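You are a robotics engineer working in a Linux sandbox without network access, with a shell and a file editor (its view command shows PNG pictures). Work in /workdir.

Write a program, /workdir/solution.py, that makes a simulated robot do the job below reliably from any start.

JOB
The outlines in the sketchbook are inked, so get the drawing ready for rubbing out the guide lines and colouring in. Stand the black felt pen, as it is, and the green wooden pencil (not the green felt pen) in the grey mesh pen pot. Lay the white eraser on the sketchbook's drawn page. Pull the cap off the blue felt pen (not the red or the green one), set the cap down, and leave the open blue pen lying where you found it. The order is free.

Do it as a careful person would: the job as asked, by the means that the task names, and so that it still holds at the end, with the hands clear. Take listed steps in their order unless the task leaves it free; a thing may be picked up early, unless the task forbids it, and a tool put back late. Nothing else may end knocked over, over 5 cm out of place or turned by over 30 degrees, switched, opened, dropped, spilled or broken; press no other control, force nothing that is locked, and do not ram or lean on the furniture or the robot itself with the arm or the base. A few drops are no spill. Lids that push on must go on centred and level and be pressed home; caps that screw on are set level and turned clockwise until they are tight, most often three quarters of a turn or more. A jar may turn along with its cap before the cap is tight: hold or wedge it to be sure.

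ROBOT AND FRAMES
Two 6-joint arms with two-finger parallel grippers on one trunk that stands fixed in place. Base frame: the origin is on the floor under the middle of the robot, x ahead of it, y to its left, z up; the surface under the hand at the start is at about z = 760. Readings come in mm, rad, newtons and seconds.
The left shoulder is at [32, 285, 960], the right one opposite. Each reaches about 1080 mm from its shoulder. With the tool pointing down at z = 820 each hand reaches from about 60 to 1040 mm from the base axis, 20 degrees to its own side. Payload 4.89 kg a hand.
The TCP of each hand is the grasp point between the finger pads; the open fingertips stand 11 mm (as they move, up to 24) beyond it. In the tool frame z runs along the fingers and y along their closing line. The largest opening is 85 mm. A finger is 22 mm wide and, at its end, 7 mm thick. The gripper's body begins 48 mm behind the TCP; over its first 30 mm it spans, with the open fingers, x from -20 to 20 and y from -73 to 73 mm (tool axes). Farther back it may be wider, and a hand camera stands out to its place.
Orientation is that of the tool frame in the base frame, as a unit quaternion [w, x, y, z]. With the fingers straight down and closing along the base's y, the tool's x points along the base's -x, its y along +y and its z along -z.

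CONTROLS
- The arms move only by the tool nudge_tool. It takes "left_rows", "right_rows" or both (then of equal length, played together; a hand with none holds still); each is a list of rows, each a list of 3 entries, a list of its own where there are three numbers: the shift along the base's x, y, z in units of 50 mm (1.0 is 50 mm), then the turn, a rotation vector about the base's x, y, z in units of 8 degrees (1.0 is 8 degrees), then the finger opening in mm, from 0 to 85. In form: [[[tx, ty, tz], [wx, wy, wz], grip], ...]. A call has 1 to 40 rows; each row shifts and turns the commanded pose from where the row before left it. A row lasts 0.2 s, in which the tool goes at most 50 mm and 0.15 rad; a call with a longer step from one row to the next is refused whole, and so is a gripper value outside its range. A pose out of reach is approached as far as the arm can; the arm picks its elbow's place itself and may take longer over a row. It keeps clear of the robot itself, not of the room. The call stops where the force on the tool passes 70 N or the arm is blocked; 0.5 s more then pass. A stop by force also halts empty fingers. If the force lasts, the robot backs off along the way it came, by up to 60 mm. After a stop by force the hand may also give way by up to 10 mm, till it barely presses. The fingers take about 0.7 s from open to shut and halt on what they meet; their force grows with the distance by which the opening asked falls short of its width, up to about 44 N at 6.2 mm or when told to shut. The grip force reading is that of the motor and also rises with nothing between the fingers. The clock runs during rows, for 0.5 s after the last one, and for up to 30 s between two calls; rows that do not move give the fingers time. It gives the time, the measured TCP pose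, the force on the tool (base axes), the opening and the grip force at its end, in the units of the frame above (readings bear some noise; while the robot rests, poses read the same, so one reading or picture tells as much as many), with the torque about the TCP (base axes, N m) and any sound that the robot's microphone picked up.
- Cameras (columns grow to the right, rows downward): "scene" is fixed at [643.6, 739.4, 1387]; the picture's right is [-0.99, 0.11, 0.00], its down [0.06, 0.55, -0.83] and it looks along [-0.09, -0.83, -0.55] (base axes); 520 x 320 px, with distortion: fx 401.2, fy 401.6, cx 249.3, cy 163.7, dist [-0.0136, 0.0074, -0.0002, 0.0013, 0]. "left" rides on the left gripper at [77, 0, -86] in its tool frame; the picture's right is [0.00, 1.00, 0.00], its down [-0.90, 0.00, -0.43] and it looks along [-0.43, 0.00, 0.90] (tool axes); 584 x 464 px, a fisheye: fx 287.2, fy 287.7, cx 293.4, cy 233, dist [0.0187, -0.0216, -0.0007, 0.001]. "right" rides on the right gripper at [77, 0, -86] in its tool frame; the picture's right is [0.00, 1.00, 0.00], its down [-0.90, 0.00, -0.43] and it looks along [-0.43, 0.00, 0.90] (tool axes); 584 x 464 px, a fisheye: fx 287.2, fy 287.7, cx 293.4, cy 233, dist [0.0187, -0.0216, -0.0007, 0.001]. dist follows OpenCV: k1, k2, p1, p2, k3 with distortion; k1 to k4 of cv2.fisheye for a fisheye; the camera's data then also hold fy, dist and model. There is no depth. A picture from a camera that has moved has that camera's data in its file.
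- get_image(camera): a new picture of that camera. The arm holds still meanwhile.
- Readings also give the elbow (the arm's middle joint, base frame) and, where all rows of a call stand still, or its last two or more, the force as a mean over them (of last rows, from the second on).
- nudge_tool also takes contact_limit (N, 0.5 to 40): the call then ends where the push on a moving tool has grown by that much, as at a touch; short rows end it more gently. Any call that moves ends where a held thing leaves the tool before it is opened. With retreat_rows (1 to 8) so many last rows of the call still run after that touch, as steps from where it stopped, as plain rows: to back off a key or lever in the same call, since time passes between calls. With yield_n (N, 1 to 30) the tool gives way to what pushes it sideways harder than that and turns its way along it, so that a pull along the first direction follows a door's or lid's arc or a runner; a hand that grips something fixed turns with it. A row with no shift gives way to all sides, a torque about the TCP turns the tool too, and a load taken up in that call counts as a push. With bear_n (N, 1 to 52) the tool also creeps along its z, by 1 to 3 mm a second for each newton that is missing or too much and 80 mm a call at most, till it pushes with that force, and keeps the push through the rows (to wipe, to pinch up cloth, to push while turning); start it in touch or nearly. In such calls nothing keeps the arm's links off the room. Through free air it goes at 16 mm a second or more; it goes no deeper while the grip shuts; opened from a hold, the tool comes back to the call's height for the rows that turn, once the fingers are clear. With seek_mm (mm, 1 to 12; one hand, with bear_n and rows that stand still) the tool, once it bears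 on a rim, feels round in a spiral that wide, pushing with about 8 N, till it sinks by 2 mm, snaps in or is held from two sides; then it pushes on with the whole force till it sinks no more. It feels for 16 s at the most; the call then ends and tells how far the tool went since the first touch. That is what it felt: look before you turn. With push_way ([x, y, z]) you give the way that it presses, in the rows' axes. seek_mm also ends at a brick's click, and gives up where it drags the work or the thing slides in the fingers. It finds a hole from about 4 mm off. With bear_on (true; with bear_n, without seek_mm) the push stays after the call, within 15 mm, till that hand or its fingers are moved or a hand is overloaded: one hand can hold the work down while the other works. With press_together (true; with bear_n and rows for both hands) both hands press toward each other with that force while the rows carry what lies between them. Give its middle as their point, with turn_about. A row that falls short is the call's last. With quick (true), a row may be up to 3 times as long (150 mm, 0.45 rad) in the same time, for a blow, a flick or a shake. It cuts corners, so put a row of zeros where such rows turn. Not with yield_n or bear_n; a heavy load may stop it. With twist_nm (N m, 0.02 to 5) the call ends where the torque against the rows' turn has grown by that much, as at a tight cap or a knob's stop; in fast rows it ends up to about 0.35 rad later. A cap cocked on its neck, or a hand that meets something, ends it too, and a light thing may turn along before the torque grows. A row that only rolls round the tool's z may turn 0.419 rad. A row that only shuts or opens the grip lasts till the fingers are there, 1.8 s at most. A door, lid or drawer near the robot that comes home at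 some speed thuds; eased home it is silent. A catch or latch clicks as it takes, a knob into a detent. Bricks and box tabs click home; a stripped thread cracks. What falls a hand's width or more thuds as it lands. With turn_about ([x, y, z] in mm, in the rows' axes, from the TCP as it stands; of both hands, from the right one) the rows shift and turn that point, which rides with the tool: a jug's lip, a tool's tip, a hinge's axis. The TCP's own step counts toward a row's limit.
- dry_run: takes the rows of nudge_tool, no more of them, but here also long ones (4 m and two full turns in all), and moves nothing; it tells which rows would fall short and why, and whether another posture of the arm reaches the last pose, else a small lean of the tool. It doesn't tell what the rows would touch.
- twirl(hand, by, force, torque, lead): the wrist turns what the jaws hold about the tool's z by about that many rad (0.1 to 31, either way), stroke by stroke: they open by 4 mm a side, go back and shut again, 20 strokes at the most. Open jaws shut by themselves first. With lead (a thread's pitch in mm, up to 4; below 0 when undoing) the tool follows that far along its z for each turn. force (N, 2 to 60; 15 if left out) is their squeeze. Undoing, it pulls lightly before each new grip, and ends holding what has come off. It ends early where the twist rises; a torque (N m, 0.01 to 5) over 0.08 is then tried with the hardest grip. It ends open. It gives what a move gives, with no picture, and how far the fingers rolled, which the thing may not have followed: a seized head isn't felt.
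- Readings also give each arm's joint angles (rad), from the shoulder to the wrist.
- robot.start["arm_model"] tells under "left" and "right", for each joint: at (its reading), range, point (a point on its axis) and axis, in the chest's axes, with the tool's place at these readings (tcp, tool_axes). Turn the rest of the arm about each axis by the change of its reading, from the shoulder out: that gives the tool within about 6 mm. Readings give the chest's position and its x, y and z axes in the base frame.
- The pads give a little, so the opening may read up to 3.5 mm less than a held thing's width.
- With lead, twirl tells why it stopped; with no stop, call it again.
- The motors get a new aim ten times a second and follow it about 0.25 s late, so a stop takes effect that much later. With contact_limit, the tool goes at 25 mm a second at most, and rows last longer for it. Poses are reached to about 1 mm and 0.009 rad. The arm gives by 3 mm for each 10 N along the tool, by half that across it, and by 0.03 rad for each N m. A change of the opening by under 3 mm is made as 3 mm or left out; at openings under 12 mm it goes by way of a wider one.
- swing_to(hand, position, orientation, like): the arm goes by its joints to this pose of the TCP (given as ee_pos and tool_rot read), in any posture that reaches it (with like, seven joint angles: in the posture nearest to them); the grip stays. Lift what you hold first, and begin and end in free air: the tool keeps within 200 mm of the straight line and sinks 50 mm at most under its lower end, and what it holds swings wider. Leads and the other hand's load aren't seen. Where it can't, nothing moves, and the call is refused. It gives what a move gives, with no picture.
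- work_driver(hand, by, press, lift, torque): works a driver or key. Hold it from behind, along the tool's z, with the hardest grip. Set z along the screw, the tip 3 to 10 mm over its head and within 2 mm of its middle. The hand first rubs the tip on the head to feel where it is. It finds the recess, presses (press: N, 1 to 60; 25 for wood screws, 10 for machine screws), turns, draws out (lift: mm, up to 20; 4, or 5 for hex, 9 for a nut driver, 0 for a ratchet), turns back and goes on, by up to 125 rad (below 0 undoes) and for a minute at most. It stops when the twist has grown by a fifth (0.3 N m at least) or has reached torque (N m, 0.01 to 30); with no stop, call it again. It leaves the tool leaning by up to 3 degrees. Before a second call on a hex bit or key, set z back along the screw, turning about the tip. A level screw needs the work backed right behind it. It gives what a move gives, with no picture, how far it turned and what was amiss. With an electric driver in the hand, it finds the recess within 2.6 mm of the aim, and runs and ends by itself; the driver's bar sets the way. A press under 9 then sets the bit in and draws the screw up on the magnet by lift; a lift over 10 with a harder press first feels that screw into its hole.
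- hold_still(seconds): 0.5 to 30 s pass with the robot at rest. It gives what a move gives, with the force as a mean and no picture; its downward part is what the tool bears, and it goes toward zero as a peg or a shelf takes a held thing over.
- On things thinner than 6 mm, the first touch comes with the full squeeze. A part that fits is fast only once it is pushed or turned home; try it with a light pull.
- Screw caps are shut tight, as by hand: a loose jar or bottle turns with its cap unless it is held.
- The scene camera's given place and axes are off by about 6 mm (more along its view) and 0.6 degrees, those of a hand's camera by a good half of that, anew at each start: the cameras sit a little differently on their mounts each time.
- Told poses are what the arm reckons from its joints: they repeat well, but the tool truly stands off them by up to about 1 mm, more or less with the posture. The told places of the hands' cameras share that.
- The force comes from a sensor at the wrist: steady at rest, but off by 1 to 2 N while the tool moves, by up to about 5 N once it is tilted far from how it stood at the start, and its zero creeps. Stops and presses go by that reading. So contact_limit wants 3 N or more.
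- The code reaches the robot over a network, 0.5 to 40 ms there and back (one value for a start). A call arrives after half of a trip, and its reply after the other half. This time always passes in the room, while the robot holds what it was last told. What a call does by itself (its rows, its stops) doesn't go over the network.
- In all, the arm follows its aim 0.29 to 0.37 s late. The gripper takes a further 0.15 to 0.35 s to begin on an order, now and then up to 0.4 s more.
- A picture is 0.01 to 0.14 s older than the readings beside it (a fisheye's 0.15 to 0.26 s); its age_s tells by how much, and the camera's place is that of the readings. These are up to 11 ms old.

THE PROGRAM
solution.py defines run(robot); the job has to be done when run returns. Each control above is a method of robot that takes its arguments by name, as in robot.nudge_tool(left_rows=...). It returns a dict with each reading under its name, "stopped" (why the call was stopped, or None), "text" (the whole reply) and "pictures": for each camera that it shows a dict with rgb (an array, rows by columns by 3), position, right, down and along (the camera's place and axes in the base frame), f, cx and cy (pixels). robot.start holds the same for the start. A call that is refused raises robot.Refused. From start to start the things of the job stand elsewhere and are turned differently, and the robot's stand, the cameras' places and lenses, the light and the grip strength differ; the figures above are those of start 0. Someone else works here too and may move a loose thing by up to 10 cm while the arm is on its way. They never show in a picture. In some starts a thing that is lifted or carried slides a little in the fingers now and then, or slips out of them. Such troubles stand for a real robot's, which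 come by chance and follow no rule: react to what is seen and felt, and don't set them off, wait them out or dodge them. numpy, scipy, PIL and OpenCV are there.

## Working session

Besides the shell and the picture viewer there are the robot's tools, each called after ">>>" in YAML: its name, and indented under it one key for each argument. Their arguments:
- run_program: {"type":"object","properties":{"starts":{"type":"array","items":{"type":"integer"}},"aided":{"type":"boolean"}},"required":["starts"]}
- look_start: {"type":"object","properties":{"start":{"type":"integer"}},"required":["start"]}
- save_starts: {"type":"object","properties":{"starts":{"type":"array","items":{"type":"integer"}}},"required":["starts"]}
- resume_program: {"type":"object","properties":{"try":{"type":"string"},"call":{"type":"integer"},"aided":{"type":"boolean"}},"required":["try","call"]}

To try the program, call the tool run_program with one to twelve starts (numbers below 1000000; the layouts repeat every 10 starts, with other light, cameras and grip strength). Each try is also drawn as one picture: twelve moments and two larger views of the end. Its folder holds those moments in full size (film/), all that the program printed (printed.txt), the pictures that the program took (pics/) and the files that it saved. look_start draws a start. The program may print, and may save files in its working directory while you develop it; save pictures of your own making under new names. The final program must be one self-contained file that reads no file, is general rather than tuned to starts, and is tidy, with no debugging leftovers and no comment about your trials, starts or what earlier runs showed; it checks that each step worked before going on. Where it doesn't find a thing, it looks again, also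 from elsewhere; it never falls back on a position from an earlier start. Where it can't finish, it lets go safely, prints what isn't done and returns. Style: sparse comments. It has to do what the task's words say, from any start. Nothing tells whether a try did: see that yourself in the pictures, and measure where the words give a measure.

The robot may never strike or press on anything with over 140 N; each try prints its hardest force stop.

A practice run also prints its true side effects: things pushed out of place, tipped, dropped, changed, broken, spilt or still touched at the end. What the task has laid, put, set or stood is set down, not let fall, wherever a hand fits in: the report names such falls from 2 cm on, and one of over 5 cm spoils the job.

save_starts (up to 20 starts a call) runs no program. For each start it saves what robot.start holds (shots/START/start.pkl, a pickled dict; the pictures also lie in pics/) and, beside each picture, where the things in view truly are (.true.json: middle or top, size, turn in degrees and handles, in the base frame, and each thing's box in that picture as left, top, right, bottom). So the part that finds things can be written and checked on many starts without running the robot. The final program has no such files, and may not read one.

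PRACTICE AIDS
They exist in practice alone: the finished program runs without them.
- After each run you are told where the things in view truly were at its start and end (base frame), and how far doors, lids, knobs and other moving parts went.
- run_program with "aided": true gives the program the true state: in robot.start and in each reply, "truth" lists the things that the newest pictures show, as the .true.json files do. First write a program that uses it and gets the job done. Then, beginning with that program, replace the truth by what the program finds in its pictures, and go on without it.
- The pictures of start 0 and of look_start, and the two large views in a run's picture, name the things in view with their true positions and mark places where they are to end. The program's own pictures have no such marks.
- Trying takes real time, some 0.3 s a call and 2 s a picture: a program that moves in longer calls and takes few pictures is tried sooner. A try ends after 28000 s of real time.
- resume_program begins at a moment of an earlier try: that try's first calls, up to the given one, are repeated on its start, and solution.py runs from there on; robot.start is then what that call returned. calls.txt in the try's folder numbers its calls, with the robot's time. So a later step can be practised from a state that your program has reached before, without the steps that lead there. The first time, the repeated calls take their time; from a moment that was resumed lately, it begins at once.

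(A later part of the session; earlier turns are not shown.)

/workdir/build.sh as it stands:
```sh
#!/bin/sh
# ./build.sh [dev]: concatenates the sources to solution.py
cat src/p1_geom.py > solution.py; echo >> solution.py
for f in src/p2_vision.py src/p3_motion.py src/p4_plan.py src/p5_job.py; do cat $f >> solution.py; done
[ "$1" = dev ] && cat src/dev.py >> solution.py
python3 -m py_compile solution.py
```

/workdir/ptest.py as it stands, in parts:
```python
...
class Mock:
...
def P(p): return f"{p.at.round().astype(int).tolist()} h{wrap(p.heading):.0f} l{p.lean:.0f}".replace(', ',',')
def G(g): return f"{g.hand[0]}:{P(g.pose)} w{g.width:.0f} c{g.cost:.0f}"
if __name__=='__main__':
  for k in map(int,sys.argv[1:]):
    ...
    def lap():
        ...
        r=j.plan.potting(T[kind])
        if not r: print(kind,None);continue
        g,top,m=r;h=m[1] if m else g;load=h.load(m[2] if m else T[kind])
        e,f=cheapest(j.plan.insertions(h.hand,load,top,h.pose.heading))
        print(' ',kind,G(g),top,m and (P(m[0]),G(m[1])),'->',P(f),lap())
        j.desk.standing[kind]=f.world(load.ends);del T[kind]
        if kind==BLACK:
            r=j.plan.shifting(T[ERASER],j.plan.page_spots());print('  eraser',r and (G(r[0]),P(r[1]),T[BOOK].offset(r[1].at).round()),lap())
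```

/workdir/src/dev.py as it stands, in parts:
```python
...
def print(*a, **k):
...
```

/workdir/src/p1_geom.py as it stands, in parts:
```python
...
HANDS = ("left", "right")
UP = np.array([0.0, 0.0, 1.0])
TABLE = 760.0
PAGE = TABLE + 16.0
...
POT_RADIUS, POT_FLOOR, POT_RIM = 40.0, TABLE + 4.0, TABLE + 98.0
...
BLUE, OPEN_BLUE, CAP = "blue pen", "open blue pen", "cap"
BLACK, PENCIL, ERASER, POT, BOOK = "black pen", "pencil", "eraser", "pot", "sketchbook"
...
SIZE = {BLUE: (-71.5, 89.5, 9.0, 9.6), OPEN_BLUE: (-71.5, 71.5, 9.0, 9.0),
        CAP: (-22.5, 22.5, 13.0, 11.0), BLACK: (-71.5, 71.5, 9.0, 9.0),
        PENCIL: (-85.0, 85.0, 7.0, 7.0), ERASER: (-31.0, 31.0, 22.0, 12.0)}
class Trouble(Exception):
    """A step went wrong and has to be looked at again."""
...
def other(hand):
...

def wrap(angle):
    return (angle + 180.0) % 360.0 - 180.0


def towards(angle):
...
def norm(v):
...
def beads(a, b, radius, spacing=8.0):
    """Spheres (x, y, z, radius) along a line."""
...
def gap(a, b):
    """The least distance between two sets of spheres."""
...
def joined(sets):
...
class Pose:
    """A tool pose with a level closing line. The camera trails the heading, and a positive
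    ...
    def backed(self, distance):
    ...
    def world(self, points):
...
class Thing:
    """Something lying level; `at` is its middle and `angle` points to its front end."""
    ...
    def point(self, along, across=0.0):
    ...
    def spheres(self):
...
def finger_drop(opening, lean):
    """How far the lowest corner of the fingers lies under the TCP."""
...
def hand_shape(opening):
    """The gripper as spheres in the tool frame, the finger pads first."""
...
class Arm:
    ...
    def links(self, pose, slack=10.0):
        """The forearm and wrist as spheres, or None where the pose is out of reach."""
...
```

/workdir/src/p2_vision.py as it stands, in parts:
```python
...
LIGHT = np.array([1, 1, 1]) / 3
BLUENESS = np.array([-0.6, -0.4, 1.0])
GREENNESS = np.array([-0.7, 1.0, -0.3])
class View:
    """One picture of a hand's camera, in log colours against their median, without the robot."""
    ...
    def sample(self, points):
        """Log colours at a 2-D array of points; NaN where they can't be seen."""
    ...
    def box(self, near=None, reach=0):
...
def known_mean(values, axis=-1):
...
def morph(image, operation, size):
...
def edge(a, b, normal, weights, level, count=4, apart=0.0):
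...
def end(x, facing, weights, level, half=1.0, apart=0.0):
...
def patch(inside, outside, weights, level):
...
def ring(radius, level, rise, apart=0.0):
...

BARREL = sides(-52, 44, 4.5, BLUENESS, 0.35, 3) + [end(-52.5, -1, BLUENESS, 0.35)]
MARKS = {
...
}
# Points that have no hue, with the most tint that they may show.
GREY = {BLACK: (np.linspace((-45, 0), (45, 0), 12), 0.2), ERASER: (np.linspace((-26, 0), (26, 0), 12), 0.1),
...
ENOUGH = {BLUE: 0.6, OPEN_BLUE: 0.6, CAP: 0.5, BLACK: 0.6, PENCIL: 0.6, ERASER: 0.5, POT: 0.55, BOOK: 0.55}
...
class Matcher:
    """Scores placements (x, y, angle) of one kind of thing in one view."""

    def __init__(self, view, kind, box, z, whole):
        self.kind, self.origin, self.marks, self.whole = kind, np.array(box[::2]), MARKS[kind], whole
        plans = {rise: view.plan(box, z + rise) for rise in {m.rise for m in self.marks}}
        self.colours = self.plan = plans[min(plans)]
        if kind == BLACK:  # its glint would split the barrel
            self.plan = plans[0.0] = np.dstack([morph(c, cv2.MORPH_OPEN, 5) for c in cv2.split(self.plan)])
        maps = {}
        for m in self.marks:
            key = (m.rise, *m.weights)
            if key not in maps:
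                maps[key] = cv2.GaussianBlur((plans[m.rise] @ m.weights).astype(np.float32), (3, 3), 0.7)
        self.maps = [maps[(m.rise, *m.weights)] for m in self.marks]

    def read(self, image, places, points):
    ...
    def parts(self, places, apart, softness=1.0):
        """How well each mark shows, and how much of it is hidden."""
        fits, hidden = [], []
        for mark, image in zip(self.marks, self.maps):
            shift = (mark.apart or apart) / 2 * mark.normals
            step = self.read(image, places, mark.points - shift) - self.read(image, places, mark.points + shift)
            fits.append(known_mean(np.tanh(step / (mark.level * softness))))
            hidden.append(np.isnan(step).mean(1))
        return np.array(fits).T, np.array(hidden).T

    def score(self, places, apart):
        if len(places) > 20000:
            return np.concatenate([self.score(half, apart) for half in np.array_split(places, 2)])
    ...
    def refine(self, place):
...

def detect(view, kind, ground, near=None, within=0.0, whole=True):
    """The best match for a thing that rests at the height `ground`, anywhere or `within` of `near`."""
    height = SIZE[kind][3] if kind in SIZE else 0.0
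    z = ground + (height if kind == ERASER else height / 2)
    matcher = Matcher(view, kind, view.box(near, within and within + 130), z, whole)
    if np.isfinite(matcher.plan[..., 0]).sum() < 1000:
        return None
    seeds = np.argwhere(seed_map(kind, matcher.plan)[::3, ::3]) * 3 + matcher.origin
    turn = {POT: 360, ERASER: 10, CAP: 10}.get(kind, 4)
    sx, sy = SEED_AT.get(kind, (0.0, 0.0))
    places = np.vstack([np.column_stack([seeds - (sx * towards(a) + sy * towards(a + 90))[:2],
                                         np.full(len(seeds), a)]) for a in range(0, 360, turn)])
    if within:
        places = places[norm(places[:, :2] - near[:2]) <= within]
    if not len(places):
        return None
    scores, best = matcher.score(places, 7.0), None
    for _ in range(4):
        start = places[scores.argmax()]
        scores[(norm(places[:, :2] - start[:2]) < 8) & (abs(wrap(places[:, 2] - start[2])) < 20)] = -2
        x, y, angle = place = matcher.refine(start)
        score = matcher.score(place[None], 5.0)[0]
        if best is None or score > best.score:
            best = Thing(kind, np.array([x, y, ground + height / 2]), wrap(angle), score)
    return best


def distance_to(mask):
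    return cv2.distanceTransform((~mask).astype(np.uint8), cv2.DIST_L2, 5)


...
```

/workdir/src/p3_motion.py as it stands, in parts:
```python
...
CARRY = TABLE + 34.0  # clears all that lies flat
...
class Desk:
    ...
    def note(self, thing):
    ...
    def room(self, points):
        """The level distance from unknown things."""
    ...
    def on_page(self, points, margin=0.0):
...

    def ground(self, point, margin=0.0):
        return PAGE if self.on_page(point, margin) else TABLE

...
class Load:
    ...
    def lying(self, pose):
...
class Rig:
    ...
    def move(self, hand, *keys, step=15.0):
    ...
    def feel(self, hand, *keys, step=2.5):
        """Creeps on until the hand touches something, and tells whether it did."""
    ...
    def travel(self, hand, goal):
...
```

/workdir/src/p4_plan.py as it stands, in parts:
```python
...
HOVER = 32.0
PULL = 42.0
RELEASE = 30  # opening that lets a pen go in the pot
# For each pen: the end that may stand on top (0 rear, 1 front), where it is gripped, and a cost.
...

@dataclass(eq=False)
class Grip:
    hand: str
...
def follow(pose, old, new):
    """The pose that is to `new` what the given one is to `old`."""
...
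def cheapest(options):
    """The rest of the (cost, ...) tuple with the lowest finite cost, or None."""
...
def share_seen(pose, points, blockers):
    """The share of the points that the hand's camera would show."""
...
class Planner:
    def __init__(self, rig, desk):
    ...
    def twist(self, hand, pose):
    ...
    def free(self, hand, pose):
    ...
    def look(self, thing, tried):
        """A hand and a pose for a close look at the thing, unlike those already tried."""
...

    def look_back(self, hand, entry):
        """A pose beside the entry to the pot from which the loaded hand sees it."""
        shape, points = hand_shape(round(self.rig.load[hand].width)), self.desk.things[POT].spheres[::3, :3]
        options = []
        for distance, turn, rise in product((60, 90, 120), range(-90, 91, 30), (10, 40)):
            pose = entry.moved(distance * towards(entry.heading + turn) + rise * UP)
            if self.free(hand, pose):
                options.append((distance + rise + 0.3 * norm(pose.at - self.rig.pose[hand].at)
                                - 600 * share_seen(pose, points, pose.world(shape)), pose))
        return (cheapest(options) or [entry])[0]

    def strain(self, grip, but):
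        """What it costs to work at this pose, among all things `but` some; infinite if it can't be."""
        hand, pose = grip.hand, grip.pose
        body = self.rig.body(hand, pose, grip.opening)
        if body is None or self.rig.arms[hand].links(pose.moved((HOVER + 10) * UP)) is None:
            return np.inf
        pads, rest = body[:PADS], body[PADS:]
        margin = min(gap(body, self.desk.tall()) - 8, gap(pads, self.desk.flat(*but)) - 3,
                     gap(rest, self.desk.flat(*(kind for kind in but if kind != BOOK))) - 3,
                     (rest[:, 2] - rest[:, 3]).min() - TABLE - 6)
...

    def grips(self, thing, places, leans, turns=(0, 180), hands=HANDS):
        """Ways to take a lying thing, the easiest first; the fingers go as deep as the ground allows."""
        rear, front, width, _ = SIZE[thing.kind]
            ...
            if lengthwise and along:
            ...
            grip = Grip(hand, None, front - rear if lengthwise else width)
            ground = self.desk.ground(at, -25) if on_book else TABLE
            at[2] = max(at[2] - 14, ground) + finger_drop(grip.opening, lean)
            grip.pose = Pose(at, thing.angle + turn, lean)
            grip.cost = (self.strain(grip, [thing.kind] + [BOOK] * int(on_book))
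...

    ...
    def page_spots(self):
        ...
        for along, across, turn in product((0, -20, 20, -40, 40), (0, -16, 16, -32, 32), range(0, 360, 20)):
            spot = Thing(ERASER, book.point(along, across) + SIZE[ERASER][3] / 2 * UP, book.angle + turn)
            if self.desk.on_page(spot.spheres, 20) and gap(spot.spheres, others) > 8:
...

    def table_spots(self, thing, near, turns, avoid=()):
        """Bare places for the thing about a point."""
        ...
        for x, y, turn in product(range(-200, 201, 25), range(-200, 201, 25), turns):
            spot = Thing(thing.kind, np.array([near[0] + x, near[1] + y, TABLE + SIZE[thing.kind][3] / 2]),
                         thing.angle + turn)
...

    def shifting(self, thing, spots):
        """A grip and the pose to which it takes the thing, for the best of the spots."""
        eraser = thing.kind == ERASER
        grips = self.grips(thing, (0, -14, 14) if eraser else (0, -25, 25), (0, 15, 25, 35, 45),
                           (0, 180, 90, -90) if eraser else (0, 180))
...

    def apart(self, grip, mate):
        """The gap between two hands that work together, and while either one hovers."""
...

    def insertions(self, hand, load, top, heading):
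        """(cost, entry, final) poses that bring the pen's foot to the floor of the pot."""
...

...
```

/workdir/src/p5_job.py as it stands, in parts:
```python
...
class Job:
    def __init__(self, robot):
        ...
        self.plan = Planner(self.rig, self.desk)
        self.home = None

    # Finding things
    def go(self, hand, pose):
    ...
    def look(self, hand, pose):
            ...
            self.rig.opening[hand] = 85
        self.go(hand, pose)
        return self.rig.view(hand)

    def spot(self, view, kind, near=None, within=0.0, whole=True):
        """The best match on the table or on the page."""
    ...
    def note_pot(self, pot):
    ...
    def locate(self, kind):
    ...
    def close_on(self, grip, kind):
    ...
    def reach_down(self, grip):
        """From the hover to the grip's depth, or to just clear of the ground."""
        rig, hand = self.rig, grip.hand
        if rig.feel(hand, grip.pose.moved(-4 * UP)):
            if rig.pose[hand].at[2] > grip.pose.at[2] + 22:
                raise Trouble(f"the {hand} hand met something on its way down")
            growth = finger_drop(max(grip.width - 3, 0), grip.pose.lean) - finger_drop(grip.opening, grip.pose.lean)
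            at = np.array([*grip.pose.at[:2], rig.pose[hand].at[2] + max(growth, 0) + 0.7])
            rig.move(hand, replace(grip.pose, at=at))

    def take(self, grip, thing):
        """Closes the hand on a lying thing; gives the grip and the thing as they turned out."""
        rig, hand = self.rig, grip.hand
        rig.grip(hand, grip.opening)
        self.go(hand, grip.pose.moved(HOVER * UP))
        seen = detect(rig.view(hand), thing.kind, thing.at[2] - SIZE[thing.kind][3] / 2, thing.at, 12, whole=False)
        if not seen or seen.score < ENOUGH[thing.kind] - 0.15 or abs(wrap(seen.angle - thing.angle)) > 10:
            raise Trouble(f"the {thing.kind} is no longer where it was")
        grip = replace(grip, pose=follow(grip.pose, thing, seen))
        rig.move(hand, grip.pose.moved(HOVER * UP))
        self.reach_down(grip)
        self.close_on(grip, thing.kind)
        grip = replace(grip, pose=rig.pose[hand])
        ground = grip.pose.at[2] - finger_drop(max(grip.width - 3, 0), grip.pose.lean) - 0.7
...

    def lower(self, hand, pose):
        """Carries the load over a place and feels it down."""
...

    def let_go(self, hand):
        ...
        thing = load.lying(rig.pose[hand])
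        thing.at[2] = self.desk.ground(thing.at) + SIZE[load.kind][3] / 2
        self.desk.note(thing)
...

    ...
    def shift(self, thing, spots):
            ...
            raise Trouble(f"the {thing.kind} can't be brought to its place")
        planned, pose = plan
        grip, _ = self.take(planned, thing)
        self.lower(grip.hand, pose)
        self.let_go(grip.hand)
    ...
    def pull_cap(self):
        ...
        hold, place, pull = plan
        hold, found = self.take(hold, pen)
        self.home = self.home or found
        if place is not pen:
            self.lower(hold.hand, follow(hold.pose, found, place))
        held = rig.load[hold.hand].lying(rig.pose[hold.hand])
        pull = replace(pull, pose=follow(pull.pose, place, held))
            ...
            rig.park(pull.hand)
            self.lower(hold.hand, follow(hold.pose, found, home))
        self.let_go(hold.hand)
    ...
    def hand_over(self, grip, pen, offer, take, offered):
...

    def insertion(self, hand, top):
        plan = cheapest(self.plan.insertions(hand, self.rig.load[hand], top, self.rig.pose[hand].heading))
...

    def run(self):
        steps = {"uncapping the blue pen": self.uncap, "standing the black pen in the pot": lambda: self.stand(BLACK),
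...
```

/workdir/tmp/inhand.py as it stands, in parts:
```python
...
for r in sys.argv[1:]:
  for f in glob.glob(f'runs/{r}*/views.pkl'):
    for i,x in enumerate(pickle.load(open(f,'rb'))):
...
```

View /workdir/tmp/m.png

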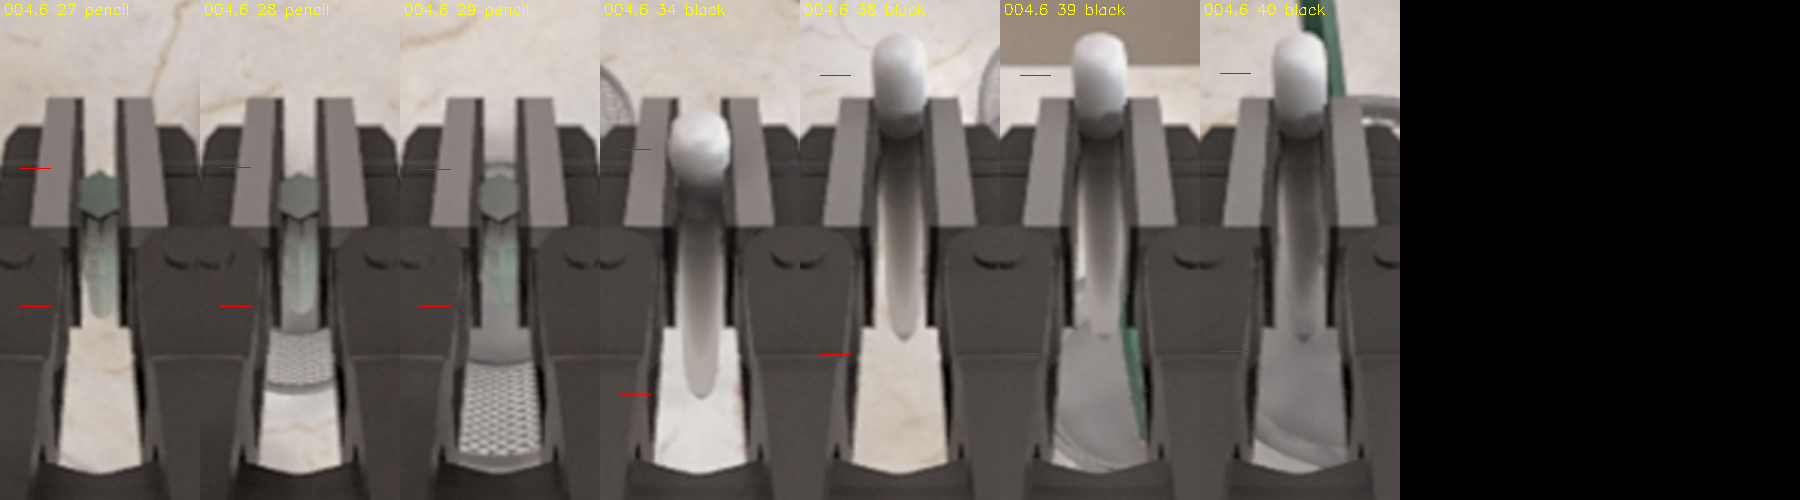

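```bash
cd /workdir; export PYTHONPATH=$PYTHONPATH:/workdir; python3 - <<'E'
s=open('src/p2_vision.py').read()
a=s.index('BARREL = '); b=s.index('# Points that have no hue')
s=s[:a]+'''def raised(rise, *marks):
    return [replace(mark, rise=rise) for mark in marks]


def merged(marks):
    return replace(marks[0], points=np.vstack([m.points for m in marks]),
                   normals=np.vstack([m.normals for m in marks]))


BARREL = sides(-52, 44, 4.5, BLUENESS, 0.35, 3) + raised(4, end(-52.5, -1, BLUENESS, 0.35))
MARKS = {
    BLUE: BARREL + raised(4, end(44.5, 1, BLUENESS, 0.35), patch((38, 0), (56, 0), BLUENESS, 0.35))
    + [patch((87.5, 0), (97, 0), BLUENESS - LIGHT, 0.25)],
    OPEN_BLUE: BARREL + [patch((52, 0), (52, 11), BLUENESS - LIGHT, 0.4), patch((40, 0), (87, 0), BLUENESS, 0.35)],
    CAP: sides(-22, 18, 5.5, LIGHT, 0.08, 1)
    + [end(19, -1, BLUENESS - LIGHT, 0.3), end(22.5, 1, BLUENESS - LIGHT, 0.3), end(-22.5, -1, LIGHT, 0.08)],
    BLACK: sides(-52, 50, 4.5, -LIGHT, 0.3, 3) + [patch((52, 0), (78, 0), -LIGHT, 0.3)]
    + raised(4, end(-52.5, -1, -LIGHT, 0.4), patch((-45, 0), (-62, 0), -LIGHT, 0.6),
             *(patch((-62, 0), (-62, y), LIGHT, 0.15) for y in (-10, 10))),
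    PENCIL: sides(-85, 64, 3.5, GREENNESS - LIGHT / 4, 0.3, 4)
    + [end(-85, -1, GREENNESS - LIGHT / 4, 0.3), end(64, 1, GREENNESS - LIGHT / 4, 0.3),
       patch((68, 0), (68, 10), -BLUENESS, 0.08)],
    ERASER: sides(-30, 30, 11, LIGHT, 0.08, 2) + [end(-30, -1, LIGHT, 0.08, 7), end(30, 1, LIGHT, 0.08, 7)]
    + [edge((-22, 3 * s), (0, 3 * s), (0, s), -LIGHT, 0.1, 8, 6) for s in (-1, 1)],
    POT: [ring(40, 0.1, POT_RIM - TABLE - 3), ring(40, 0.1, 2), ring(40, 0.2, 2, 40)],
    BOOK: [edge((-85, 74 * s), (95, 74 * s), (0, s), LIGHT + 2 * BLUENESS, 0.15, 16) for s in (-1, 1)]
    + [edge((105, -65), (105, 65), (1, 0), LIGHT + 2 * BLUENESS, 0.15, 12),
       edge((-15, -44), (25, -44), (0, -1), -BLUENESS, 0.3, 6, 40)],
}
'''+s[b:]
s=s.replace('''def merged(marks):
    return replace(marks[0], points=np.vstack([m.points for m in marks]),
                   normals=np.vstack([m.normals for m in marks]))


''','')
s=s.replace('''        self.colours = self.plan = plans[min(plans)]
        if kind == BLACK:  # its glint would split the barrel
            self.plan = plans[0.0] = np.dstack([morph(c, cv2.MORPH_OPEN, 5) for c in cv2.split(self.plan)])
''','''        self.eye, self.colours = view.eye, plans[min(plans)]
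        if kind == BLACK:  # its glint would split the barrel
            plans = {rise: np.dstack([morph(c, cv2.MORPH_OPEN, 5) for c in cv2.split(plan)])
                     for rise, plan in plans.items()}
        self.plan = plans[min(plans)]
''')
s=s.replace('''            fits.append(known_mean(np.tanh(step / (mark.level * softness))))
            hidden.append(np.isnan(step).mean(1))
''','''            hidden.append(np.isnan(step).mean(1))
            if self.kind == POT and mark is self.marks[0]:  # the rim shows only where it is the outline
                step[(self.eye[:2] - places[:, :2]) @ mark.normals.T > POT_RADIUS] = np.nan
            fits.append(known_mean(np.tanh(step / (mark.level * softness))))
''')
a=s.index('def detect('); b=s.index('    if np.isfinite(matcher.plan[..., 0]).sum() < 1000')
s=s[:a]+'''def detect(view, kind, ground, near=None, within=0.0, whole=True):
    """The best match for a thing that rests at the height `ground`, anywhere or `within` of `near`."""
    matcher = Matcher(view, kind, view.box(near, within and within + 130), ground, whole)
'''+s[b:]
s=s.replace("np.array([x, y, ground + height / 2])","np.array([x, y, ground + half_height(kind)])")
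s=s.replace('''    def __init__(self, view, kind, box, z, whole):
''','''    def __init__(self, view, kind, box, ground, whole):
        z = ground + half_height(kind) * (2 if kind == ERASER else 1)
''')
s=s.replace('''def distance_to(mask):''','''def still_there(view, thing):
    """How well the thing shows within a few mm of its place, partly hidden as it may be."""
    matcher = Matcher(view, thing.kind, view.box(thing.at, 130), thing.at[2] - half_height(thing.kind), False)
    shifts = np.array(list(product(range(-8, 9, 2), range(-8, 9, 2), (-4, -2, 0, 2, 4))))
    return matcher.score(shifts + (*thing.at[:2], thing.angle), 6.0).max()


def standing_in(view, pot, kind):
    """The score, foot and top of the best match for a pen that leans in the pot."""
    length = SIZE[kind][1] - SIZE[kind][0]
    weights, level = (GREENNESS, 0.25) if kind == PENCIL else (-LIGHT - 2 * GREENNESS, 0.3)
    stations = np.linspace(22, length - 22, 14)[:, None]

    def ends(lines):
        foot = pot.at + np.insert(lines[:, :2], 2, POT_FLOOR - TABLE, 1)
        way = pot.at + np.insert(lines[:, 2:], 2, POT_RIM - TABLE, 1) - foot
        return foot, way / norm(way)[:, None]

    def scores(lines, apart):
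        foot, way = ends(lines)
        middle = foot[:, None] + stations * way[:, None]
        across = np.cross(way, foot - view.eye)
        across = (across / norm(across)[:, None])[:, None]
        left, right, *inside = (view.sample(middle + y * across) @ weights for y in (-apart, apart, -2.5, 0, 2.5))
        fit = np.tanh((np.max(inside, 0) - np.maximum(left, right)) / level)
        return np.nan_to_num(fit).mean(1)

    disc = [p for p in product(range(-35, 36, 5), repeat=2) if np.hypot(*p) < 36]
    lines = np.array([(*foot, *rim) for foot in disc for rim in disc if np.hypot(*rim) > 20], float)
    lines = lines[np.argsort(-scores(lines, 8.5))[:20]]
    lines = (lines[:, None] + list(product((-2, 0, 2), repeat=4))).reshape(-1, 4)
    fits = scores(lines, 7.0)
    (foot,), (way,) = ends(lines[[fits.argmax()]])
    return fits.max(), np.array([foot, foot + length * way])


def distance_to(mask):''')
open('src/p2_vision.py','w').write(s)

s=open('src/p1_geom.py').read()
s=s.replace('''def wrap(angle):''','''def half_height(kind):
    return SIZE[kind][3] / 2 if kind in SIZE else 0.0


def wrap(angle):''')
open('src/p1_geom.py','w').write(s)

s=open('src/p4_plan.py').read()
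a=s.index('RELEASE = '); b=s.index('@dataclass(eq=False)\nclass Grip')
s=s[:a]+'''RELEASE = 22  # the opening that lets a pen go in the pot
BY_THE_TIP = {BLACK: 41.0, PENCIL: 53.0}  # where a pen is held to stand it tip up
MIDDLE = np.array([620.0, -150.0])  # both hands work with ease about here


'''+s[b:]
a=s.index('    def look_back('); b=s.index('    def strain(')
s=s[:a]+'''    def look_back(self, hand, entry):
        """A pose beside the entry to the pot from which the loaded hand sees it."""
        load, points = self.rig.load[hand], self.desk.things[POT].spheres[::3, :3]
        options = []
        for distance, turn, lean, rise in product((50, 80, 110), range(-90, 91, 30), (0, 15, 30), (5, 35)):
            pose = replace(entry, lean=entry.lean + lean)
            pose = pose.moved(distance * towards(entry.heading + turn) + rise * UP)
            if self.free(hand, pose):
                seen = share_seen(pose, points, pose.world(hand_shape(round(load.width))))
                options.append((distance + rise + 2 * lean + 0.3 * norm(pose.at - self.rig.pose[hand].at)
                                + np.maximum(0, 100 - self.desk.room(pose.world(load.ends))).max() - 900 * seen, pose))
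        return (cheapest(options) or [entry])[0]

'''+s[b:]
s=s.replace('''    def grips(self, thing, places, leans, turns=(0, 180), hands=HANDS):
        """Ways to take a lying thing, the easiest first; the fingers go as deep as the ground allows."""''','''    def grips(self, thing, places, leans, turns=(0, 180), hands=HANDS):
        """Ways to take a lying thing, the easiest first."""''')
s=s.replace('''            ground = self.desk.ground(at, -25) if on_book else TABLE
            at[2] = max(at[2] - 14, ground) + finger_drop(grip.opening, lean)
''','''            at[2] += finger_drop(grip.opening, lean) - half_height(thing.kind)
''')
s=s.replace("(0, -14, 14) if eraser else (0, -25, 25)","(0, -14, 14) if eraser else (0, -25, 25, -50)")
a=s.index('    def insertions(')
s=s[:a]+'''    def insertions(self, hand, load, heading):
        """(cost, entry, final) poses that bring the pen's rear end to the floor of the pot."""
        pot, (foot, top) = self.desk.things[POT], load.ends
        rim = np.array([(*(pot.at + 38 * towards(a) + (POT_RIM - TABLE - 2) * UP), 2.5) for a in range(0, 360, 8)])
        standing = joined(beads(*ends, 4.5) for ends in self.desk.standing.values())
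        in_hand = np.degrees(np.arctan2(top[0] - foot[0], foot[2] - top[2]))
        sides = (0, -8, 8, -15, 15) if len(standing) else (0,)
        for angle, (tilt, run), side in product(range(-180, 180, 15), ((12, 14), (20, 19)), sides):
            pose = Pose(np.zeros(3), angle, tilt - in_hand)
            middle = pot.at + side * towards(angle + 90) - pose.world(foot)
            entry = pose.moved(middle + (POT_RIM + 18 - TABLE) * UP)
            final = pose.moved(middle + run * towards(angle) + (POT_FLOOR - TABLE) * UP)
            body = self.rig.body(hand, final, RELEASE)
            if body is None or any(self.rig.arms[hand].links(p) is None for p in (entry, final.backed(60))):
                continue
            way = joined(final.moved(s * (entry.at - final.at)).world(load.spheres) for s in (0, 0.3, 0.6, 1))
            margins = np.array([gap(body, joined([rim, standing])), 31.5 - np.hypot(run, side), gap(way, standing)])
            if margins[0] > 3:
                yield ((np.maximum(0, (16, 16, 14) - margins) ** 2).sum() / 3 + 0.6 * abs(pose.lean)
                       + 0.06 * (abs(wrap(angle - heading)) + self.twist(hand, final)), entry, final)

    def meetings(self, grip, pen):
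        """(cost, offering pose, the other hand's grip, the pen as offered) for handing a pen over."""
        taker = other(grip.hand)
        for x, y, turn in product((0, 70, -70), (0, -80, 80, 160, 260), (0, -30, 30)):
            offered = Thing(pen.kind, np.array([*(MIDDLE + (x, y)), CARRY + 6]),
                            (90 if taker == "left" else -90) + turn)
            offer = replace(grip, pose=follow(grip.pose, pen, offered))
            cost = (self.strain(offer, [pen.kind]) + 0.05 * norm(offered.at - pen.at)
                    + np.maximum(0, 120 - self.desk.room(offered.spheres)).max() / 4)
            if cost < np.inf:
                take = Grip(taker, Pose(offered.point(BY_THE_TIP[pen.kind]), offered.angle + 180, 40).backed(9),
                            grip.width)
                cost += self.strain(take, [pen.kind])
                margin = self.apart(offer, take) if cost < np.inf else 0
                if margin > 12:
                    yield cost + 2 * max(0, 28 - margin), offer.pose, take, offered

    def potting(self, pen):
        """A grip on the pen, and how the other hand takes it over; a grip off the table is the last resort."""
        def ending(grip, thing):
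            return min((cost for cost, *_ in self.insertions(grip.hand, grip.load(thing), grip.pose.heading)),
                       default=np.inf)

        options = [(grip.cost + ending(grip, pen) + 150, grip, None)
                   for grip in self.grips(pen, (BY_THE_TIP[pen.kind] - 4,), (30,), (180,))]
        for hand in HANDS:
            for grip in self.grips(pen, (-32, -20, -48), (0, 15, -15, 25, -25), hands=[hand])[:10]:
                meeting = min(self.meetings(grip, pen), key=lambda m: m[0], default=None)
                if meeting:
                    options.append((grip.cost + meeting[0] + ending(*meeting[2:]), grip, meeting[1:]))
        return cheapest(options)


'''
s=s.replace("SIZE[ERASER][3] / 2","half_height(ERASER)").replace("SIZE[thing.kind][3] / 2","half_height(thing.kind)")
open('src/p4_plan.py','w').write(s)

s=open('src/p3_motion.py').read()
s=s.replace("SIZE[load.kind][3] / 2","half_height(load.kind)")
s=s.replace('''    def ground(self, point, margin=0.0):
        return PAGE if self.on_page(point, margin) else TABLE''','''    def ground(self, point):
        return PAGE if self.on_page(point) else TABLE''')
open('src/p3_motion.py','w').write(s)

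s=open('src/p5_job.py').read()
a=s.index('    def take('); b=s.index('    def lower(')
s=s[:a]+'''    def take(self, grip, thing):
        """Closes the hand on a lying thing."""
        rig, hand = self.rig, grip.hand
        rig.grip(hand, grip.opening)
        self.go(hand, grip.pose.moved(HOVER * UP))
        if still_there(rig.view(hand), thing) < 0.4:
            raise Trouble(f"the {thing.kind} is no longer where it was")
        touched = self.reach_down(grip)
        self.close_on(grip, thing.kind)
        rig.load[hand] = replace(grip, pose=grip.pose.moved(UP) if touched else rig.pose[hand]).load(thing)
        del self.desk.things[thing.kind]

'''+s[b:]
s=s.replace('''        if rig.feel(hand, grip.pose.moved(-4 * UP)):
            if rig''','''        touched = rig.feel(hand, grip.pose.moved(-5 * UP))
        if touched:
            if rig''').replace('''            rig.move(hand, replace(grip.pose, at=at))
''','''            rig.move(hand, replace(grip.pose, at=at))
        return touched
''').replace("max(growth, 0) + 0.7]","max(growth, 0) + 0.4]")
s=s.replace('''        planned, pose = plan
        grip, _ = self.take(planned, thing)
''','''        grip, pose = plan
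        self.take(grip, thing)
''')
s=s.replace('''        hold, found = self.take(hold, pen)
        self.home = self.home or found
        if place is not pen:
            self.lower(hold.hand, follow(hold.pose, found, place))
''','''        self.take(hold, pen)
        self.home = self.home or pen
        if place is not pen:
            self.lower(hold.hand, follow(hold.pose, pen, place))
''').replace("follow(hold.pose, found, home)","follow(hold.pose, pen, home)")
s=s.replace("SIZE[load.kind][3] / 2","half_height(load.kind)")
a=s.index('    def insertion('); b=s.index('    def run(self)')
s=s[:a]+'''    def insertion(self, hand):
        plan = cheapest(self.plan.insertions(hand, self.rig.load[hand], self.rig.pose[hand].heading))
        if not plan:
            raise Trouble("the pot is out of reach")
        return plan

    def insert(self, hand):
        rig = self.rig
        load = rig.load[hand]
        self.offered.add(load.kind)
        for _ in range(3):
            view = self.look(hand, self.plan.look_back(hand, self.insertion(hand)[0]))
            pot = detect(view, POT, TABLE, self.desk.things[POT].at, 130, whole=False)
            if not pot or pot.score < ENOUGH[POT] - 0.1:
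                raise Trouble("the pot is no longer where it was")
            moved = norm(pot.at - self.desk.things[POT].at) > 25
            self.note_pot(pot)
            if moved:
                continue
            entry, final = self.insertion(hand)
            rig.travel(hand, entry)
            rig.feel(hand, final.moved(-6 * UP), step=3.5)
            rig.view(hand)
            ends = rig.pose[hand].world(load.ends)
            if ends[0, 2] < POT_FLOOR + 15:
                rig.load[hand] = None
                rig.grip(hand, RELEASE)
                rig.move(hand, rig.pose[hand].backed(60), step=12)
                self.desk.standing[load.kind] = ends
                return
            rig.move(hand, entry)
        raise Trouble(f"the {load.kind} doesn't go into the pot")

    def look_into_pot(self):
        """Finds the pot, and in it the pens that may have got there."""
        pot, tried = self.locate(POT), []
        view, found = self.latest, {}
        while True:
            for kind in self.offered - set(found):
                score, ends = standing_in(view, pot, kind)
                if score > 0.45:
                    found[kind] = ends
            if len(found) == len(self.offered) or len(tried) == 2:
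                break
            tried.append(self.rig.pose[self.looker])
            view = self.look(*self.plan.look(pot, tried))
        self.desk.standing = found
        for kind in found:
            self.desk.things.pop(kind, None)

    def stand(self, kind):
        self.look_into_pot()
        if kind in self.desk.standing:
            return
        pen = self.locate(kind)
        self.offered.discard(kind)
        plan = self.plan.potting(pen)
        if not plan:
            self.shift(pen, self.plan.table_spots(pen, MIDDLE, (0, -pen.angle)))
            pen = self.locate(kind)
            plan = self.plan.potting(pen)
        if not plan:
            raise Trouble(f"the {kind} can't be brought to the pot")
        grip, meeting = plan
        self.take(grip, pen)
        if meeting:
            self.hand_over(grip, pen, *meeting)
        self.insert(meeting[1].hand if meeting else grip.hand)
        self.look_into_pot()
        if kind not in self.desk.standing:
            raise Trouble(f"the {kind} is not to be seen in the pot")

'''+s[b:]
s=s.replace('''        self.home = None
''','''        self.home = None  # where the blue pen was found
        self.offered = set()  # the pens that have been taken to the pot
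        self.looker = self.latest = None
''').replace('''        self.go(hand, pose)
        return self.rig.view(hand)
''','''        self.go(hand, pose)
        self.looker, self.latest = hand, self.rig.view(hand)
        return self.latest
''')
open('src/p5_job.py','w').write(s)

s=open('ptest.py').read()
a=s.index("        if not r: print(kind,None)");b=s.index("        j.desk.standing[kind]")
s=s[:a]+'''        if not r:
            g,p=j.plan.shifting(T[kind],j.plan.table_spots(T[kind],MIDDLE,(0,-T[kind].angle)));print('  relay',G(g),P(p));j.desk.note(g.load(T[kind]).lying(p));r=j.plan.potting(T[kind])
        g,m=r;h=m[1] if m else g;load=h.load(m[2] if m else T[kind])
        c,e,f=min(j.plan.insertions(h.hand,load,h.pose.heading),key=lambda x:x[0])
        print(' ',kind,G(g),m and (P(m[0]),G(m[1])),'->',P(f),round(c),lap())
'''+s[b:]
open('ptest.py','w').write(s)
E
./build.sh; python3 ptest.py 0 3 4 5 7 8| grep -v 'cap\|eraser'
cat > rtest.py <<'E'
# re-runs the detectors on logged views: rtest.py RUNPREFIX.. 
from solution import *
import pickle,sys,glob,time
def views(prefixes):
    for r in prefixes:
        for f in sorted(glob.glob(f'runs/{r}*/views.pkl')):
            for i,x in enumerate(pickle.load(open(f,'rb'))):
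                x['id']=f.split('/')[1].replace('_start','.')+f'/{i}';x['T']={k:Thing(k,*v) for k,v in x['things'].items()}
                yield x,View(x['pic'],x['mask'])
if __name__=='__main__':
  for x,v in views(sys.argv[1:]):
    p=Pose(*x['pose']);T=x['T'];o=[]
    if x['who'].startswith('take'):
        t=min((t for t in T.values() if t.kind in SIZE),key=lambda t:norm(t.at-p.at));o.append(f'{t.kind} there {still_there(v,t):.2f}; moved along '+' '.join(f'{still_there(v,replace(t,at=t.point(d))):.2f}' for d in (-60,-25,25,60))+f' across {still_there(v,replace(t,at=t.point(0,18))):.2f}')
    if 'inspect' in x['who'] or 'insert' in x['who'] or 'into' in x['who']:
        if BOOK in T and norm(T[BOOK].at[:2]-p.at[:2])<120: t=detect(v,BOOK,PAGE,T[BOOK].at,170);o.append(f'book {t.at[:2]} {t.angle} {t.score:.2f}')
        if norm(T[POT].at[:2]-p.at[:2])<170 and 'look' in x['who']:
            t=detect(v,POT,TABLE,T[POT].at,130,not x['load']);o.append(f'pot {t.at[:2]} {t.score:.2f}')
            if not x['load']:
                for k in (BLACK,PENCIL): s,e=standing_in(v,t,k);o.append(f'{k[:5]}{"*"*(k in x["standing"])} {s:.2f}')
    if o: print(x['id'],*o)
E
python3 rtest.py 004
```

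```text
== 0 pot [625. 204.]
  black pen r:[846,-86,799] h-47 l0 w9 c4 ('[636,-98,818] h120 l0', 'l:[597,-29,807] h-60 l40 w9 c0') -> [623,207,881] h-60 l-38 30 [2.0s]
  pencil r:[587,-400,785] h0 l-25 w7 c13 ('[636,-258,822] h-60 l-25', 'l:[591,-179,807] h-60 l40 w7 c0') -> [650,191,901] h120 l-30 78 [1.3s]
== 3 pot [848. 423.]
  black pen r:[896,-36,801] h-47 l15 w9 c22 ('[620,-102,820] h90 l15', 'l:[620,-23,807] h-90 l40 w9 c0') -> [847,427,881] h-75 l-38 33 [2.1s]
  pencil r:[653,-350,785] h0 l-15 w7 c17 ('[620,-278,821] h-90 l-15', 'l:[620,-171,807] h-90 l40 w7 c0') -> [840,396,901] h105 l-30 75 [1.7s]
== 4 pot [619. 275.]
  black pen l:[896,14,801] h-47 l15 w9 c9 ('[690,42,820] h-90 l15', 'r:[690,-37,807] h90 l40 w9 c0') -> [622,273,881] h150 l-38 37 [1.1s]
  pencil r:[653,-300,785] h0 l-15 w7 c17 ('[620,-278,821] h-90 l-15', 'l:[620,-171,807] h-90 l40 w7 c0') -> [591,274,901] h-30 l-30 65 [2.6s]
== 5 pot [818. 474.]
  relay l:[918,-9,801] h-47 l15 w9 c19 [620,-150,785] h-47 l15
  black pen r:[598,-127,783] h-47 l0 w9 c4 ('[620,-182,818] h90 l0', 'l:[620,-103,807] h-90 l40 w9 c0') -> [816,477,881] h-60 l-38 33 [3.5s]
  pencil r:[653,-300,785] h0 l-15 w7 c17 ('[620,-278,821] h-90 l-15', 'l:[620,-171,807] h-90 l40 w7 c0') -> [843,461,901] h120 l-30 74 [2.3s]
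== 7 pot [730. 505.]
  relay l:[968,-9,801] h-47 l35 w9 c20 [645,-150,785] h-47 l35
  black pen r:[623,-127,783] h-47 l0 w9 c4 ('[706,-178,818] h120 l0', 'l:[667,-109,807] h-60 l40 w9 c0') -> [728,508,881] h-60 l-38 32 [3.1s]
  pencil r:[703,-300,785] h0 l-15 w7 c17 ('[714,-272,821] h-60 l-15', 'l:[661,-179,807] h-60 l40 w7 c0') -> [755,492,901] h120 l-30 76 [2.2s]
== 8 pot [661. 543.]
  black pen r:[896,-36,801] h133 l-25 w9 c19 ('[706,-18,821] h-60 l-25', 'l:[667,51,807] h-60 l40 w9 c0') -> [659,546,881] h-60 l-38 32 [2.0s]
  pencil r:[653,-350,785] h0 l-15 w7 c17 ('[620,-278,821] h-90 l-15', 'l:[620,-171,807] h-90 l40 w7 c0') -> [660,515,901] h120 l-30 74 [1.9s]
004.6/6 blue pen there 0.72; moved along 0.19 0.36 0.33 0.17 across -0.03
004.6/8 pot [619.25 470.  ] 0.90 black 0.93 penci 0.04
004.6/9 book [923.85588927 -69.78049349] 69.0 0.53
004.6/10 black pen there 0.68; moved along 0.02 0.29 0.33 0.13 across -0.06
004.6/11 book [923.60588927 -70.78049349] 68.5 0.82
004.6/13 eraser there 0.60; moved along -0.03 0.14 -0.18 -0.13 across -0.08
004.6/14 book [922.7365867  -69.46219129] 68.75 0.67
004.6/15 book [921.9865867  -70.21219129] 68.75 0.63
004.6/16 book [976.59281951  55.90622477] 65.5 0.33
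004.6/23 book [944.92962183 -27.32534001] -47.0 0.32
004.6/24 pot [618.75 470.25] 0.90 black 0.92 penci 0.04
004.6/26 pencil there 0.74; moved along 0.19 0.22 0.35 0.27 across -0.09
004.6/27 pot [618.75 472.5 ] 0.71
004.6/30 pot [617.75 469.5 ] 0.90 black 0.96 penci* 0.88
004.6/31 pot [618.   469.25] 0.89 black 0.96 penci* 0.89
004.6/32 book [923.4865867  -69.46219129] 69.0 0.43
004.6/33 black pen there 0.68; moved along 0.05 0.29 0.30 0.10 across 0.04
004.6/34 pot [559.   500.75] 0.17
004.6/35 pot [618.   469.25] 0.89 black 0.96 penci* 0.88
004.6/37 black pen there 0.58; moved along 0.19 0.28 0.31 0.19 across -0.14
004.6/38 pot [618.75 475.25] 0.57
004.6/41 pot [618.25 469.  ] 0.94 black* 0.99 penci* 0.88
```

```bash
cd /workdir; export PYTHONPATH=$PYTHONPATH:/workdir; cat > tmp/book.py <<'E'
from rtest import *
out=[]
for i,(x,v) in enumerate(views(['004'])):
    if i in (4,11,14,15,16,22):
        t=Thing(BOOK,np.array([923,-69.5,776]),69)
        m=Matcher(v,BOOK,v.box(t.at,250),PAGE,True);pl=m.refine(np.array([*t.at[:2],69.]));print(i,pl,[a.round(2) for a in m.parts(pl[None],5.)])
        u,w=np.meshgrid(np.arange(-140,140.),np.arange(-110,110.));P=t.at+u[...,None]*towards(t.angle)+w[...,None]*towards(t.angle+90)
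        out.append(np.nan_to_num(170*np.exp(v.sample(P))).clip(0,255).astype(np.uint8))
cv2.imwrite('tmp/m.png',np.hstack(out)[...,::-1])
E
python3 tmp/book.py
```

```text
4 [922.   -69.    68.75] [array([[0.9 , 1.  , 1.  , 0.84]]), array([[0., 0., 0., 0.]])]
11 [923.75 -70.75  68.5 ] [array([[0.71, 0.99, 0.88, 0.84]]), array([[0., 0., 0., 0.]])]
14 [922.75 -69.5   68.75] [array([[0.71, 0.99, 0.87, 0.45]]), array([[0., 0., 0., 0.]])]
15 [922.   -70.25  68.75] [array([[0.54, 1.  , 0.97, 0.47]]), array([[0., 0., 0., 0.]])]
16 [923.5 -69.5  68.5] [array([[0.98, 0.99, 0.97, 0.32]]), array([[0., 0., 0., 0.]])]
22 [923.5  -69.75  68.75] [array([[0.67, 1.  , 0.86, 0.46]]), array([[0., 0., 0., 0.]])]
```

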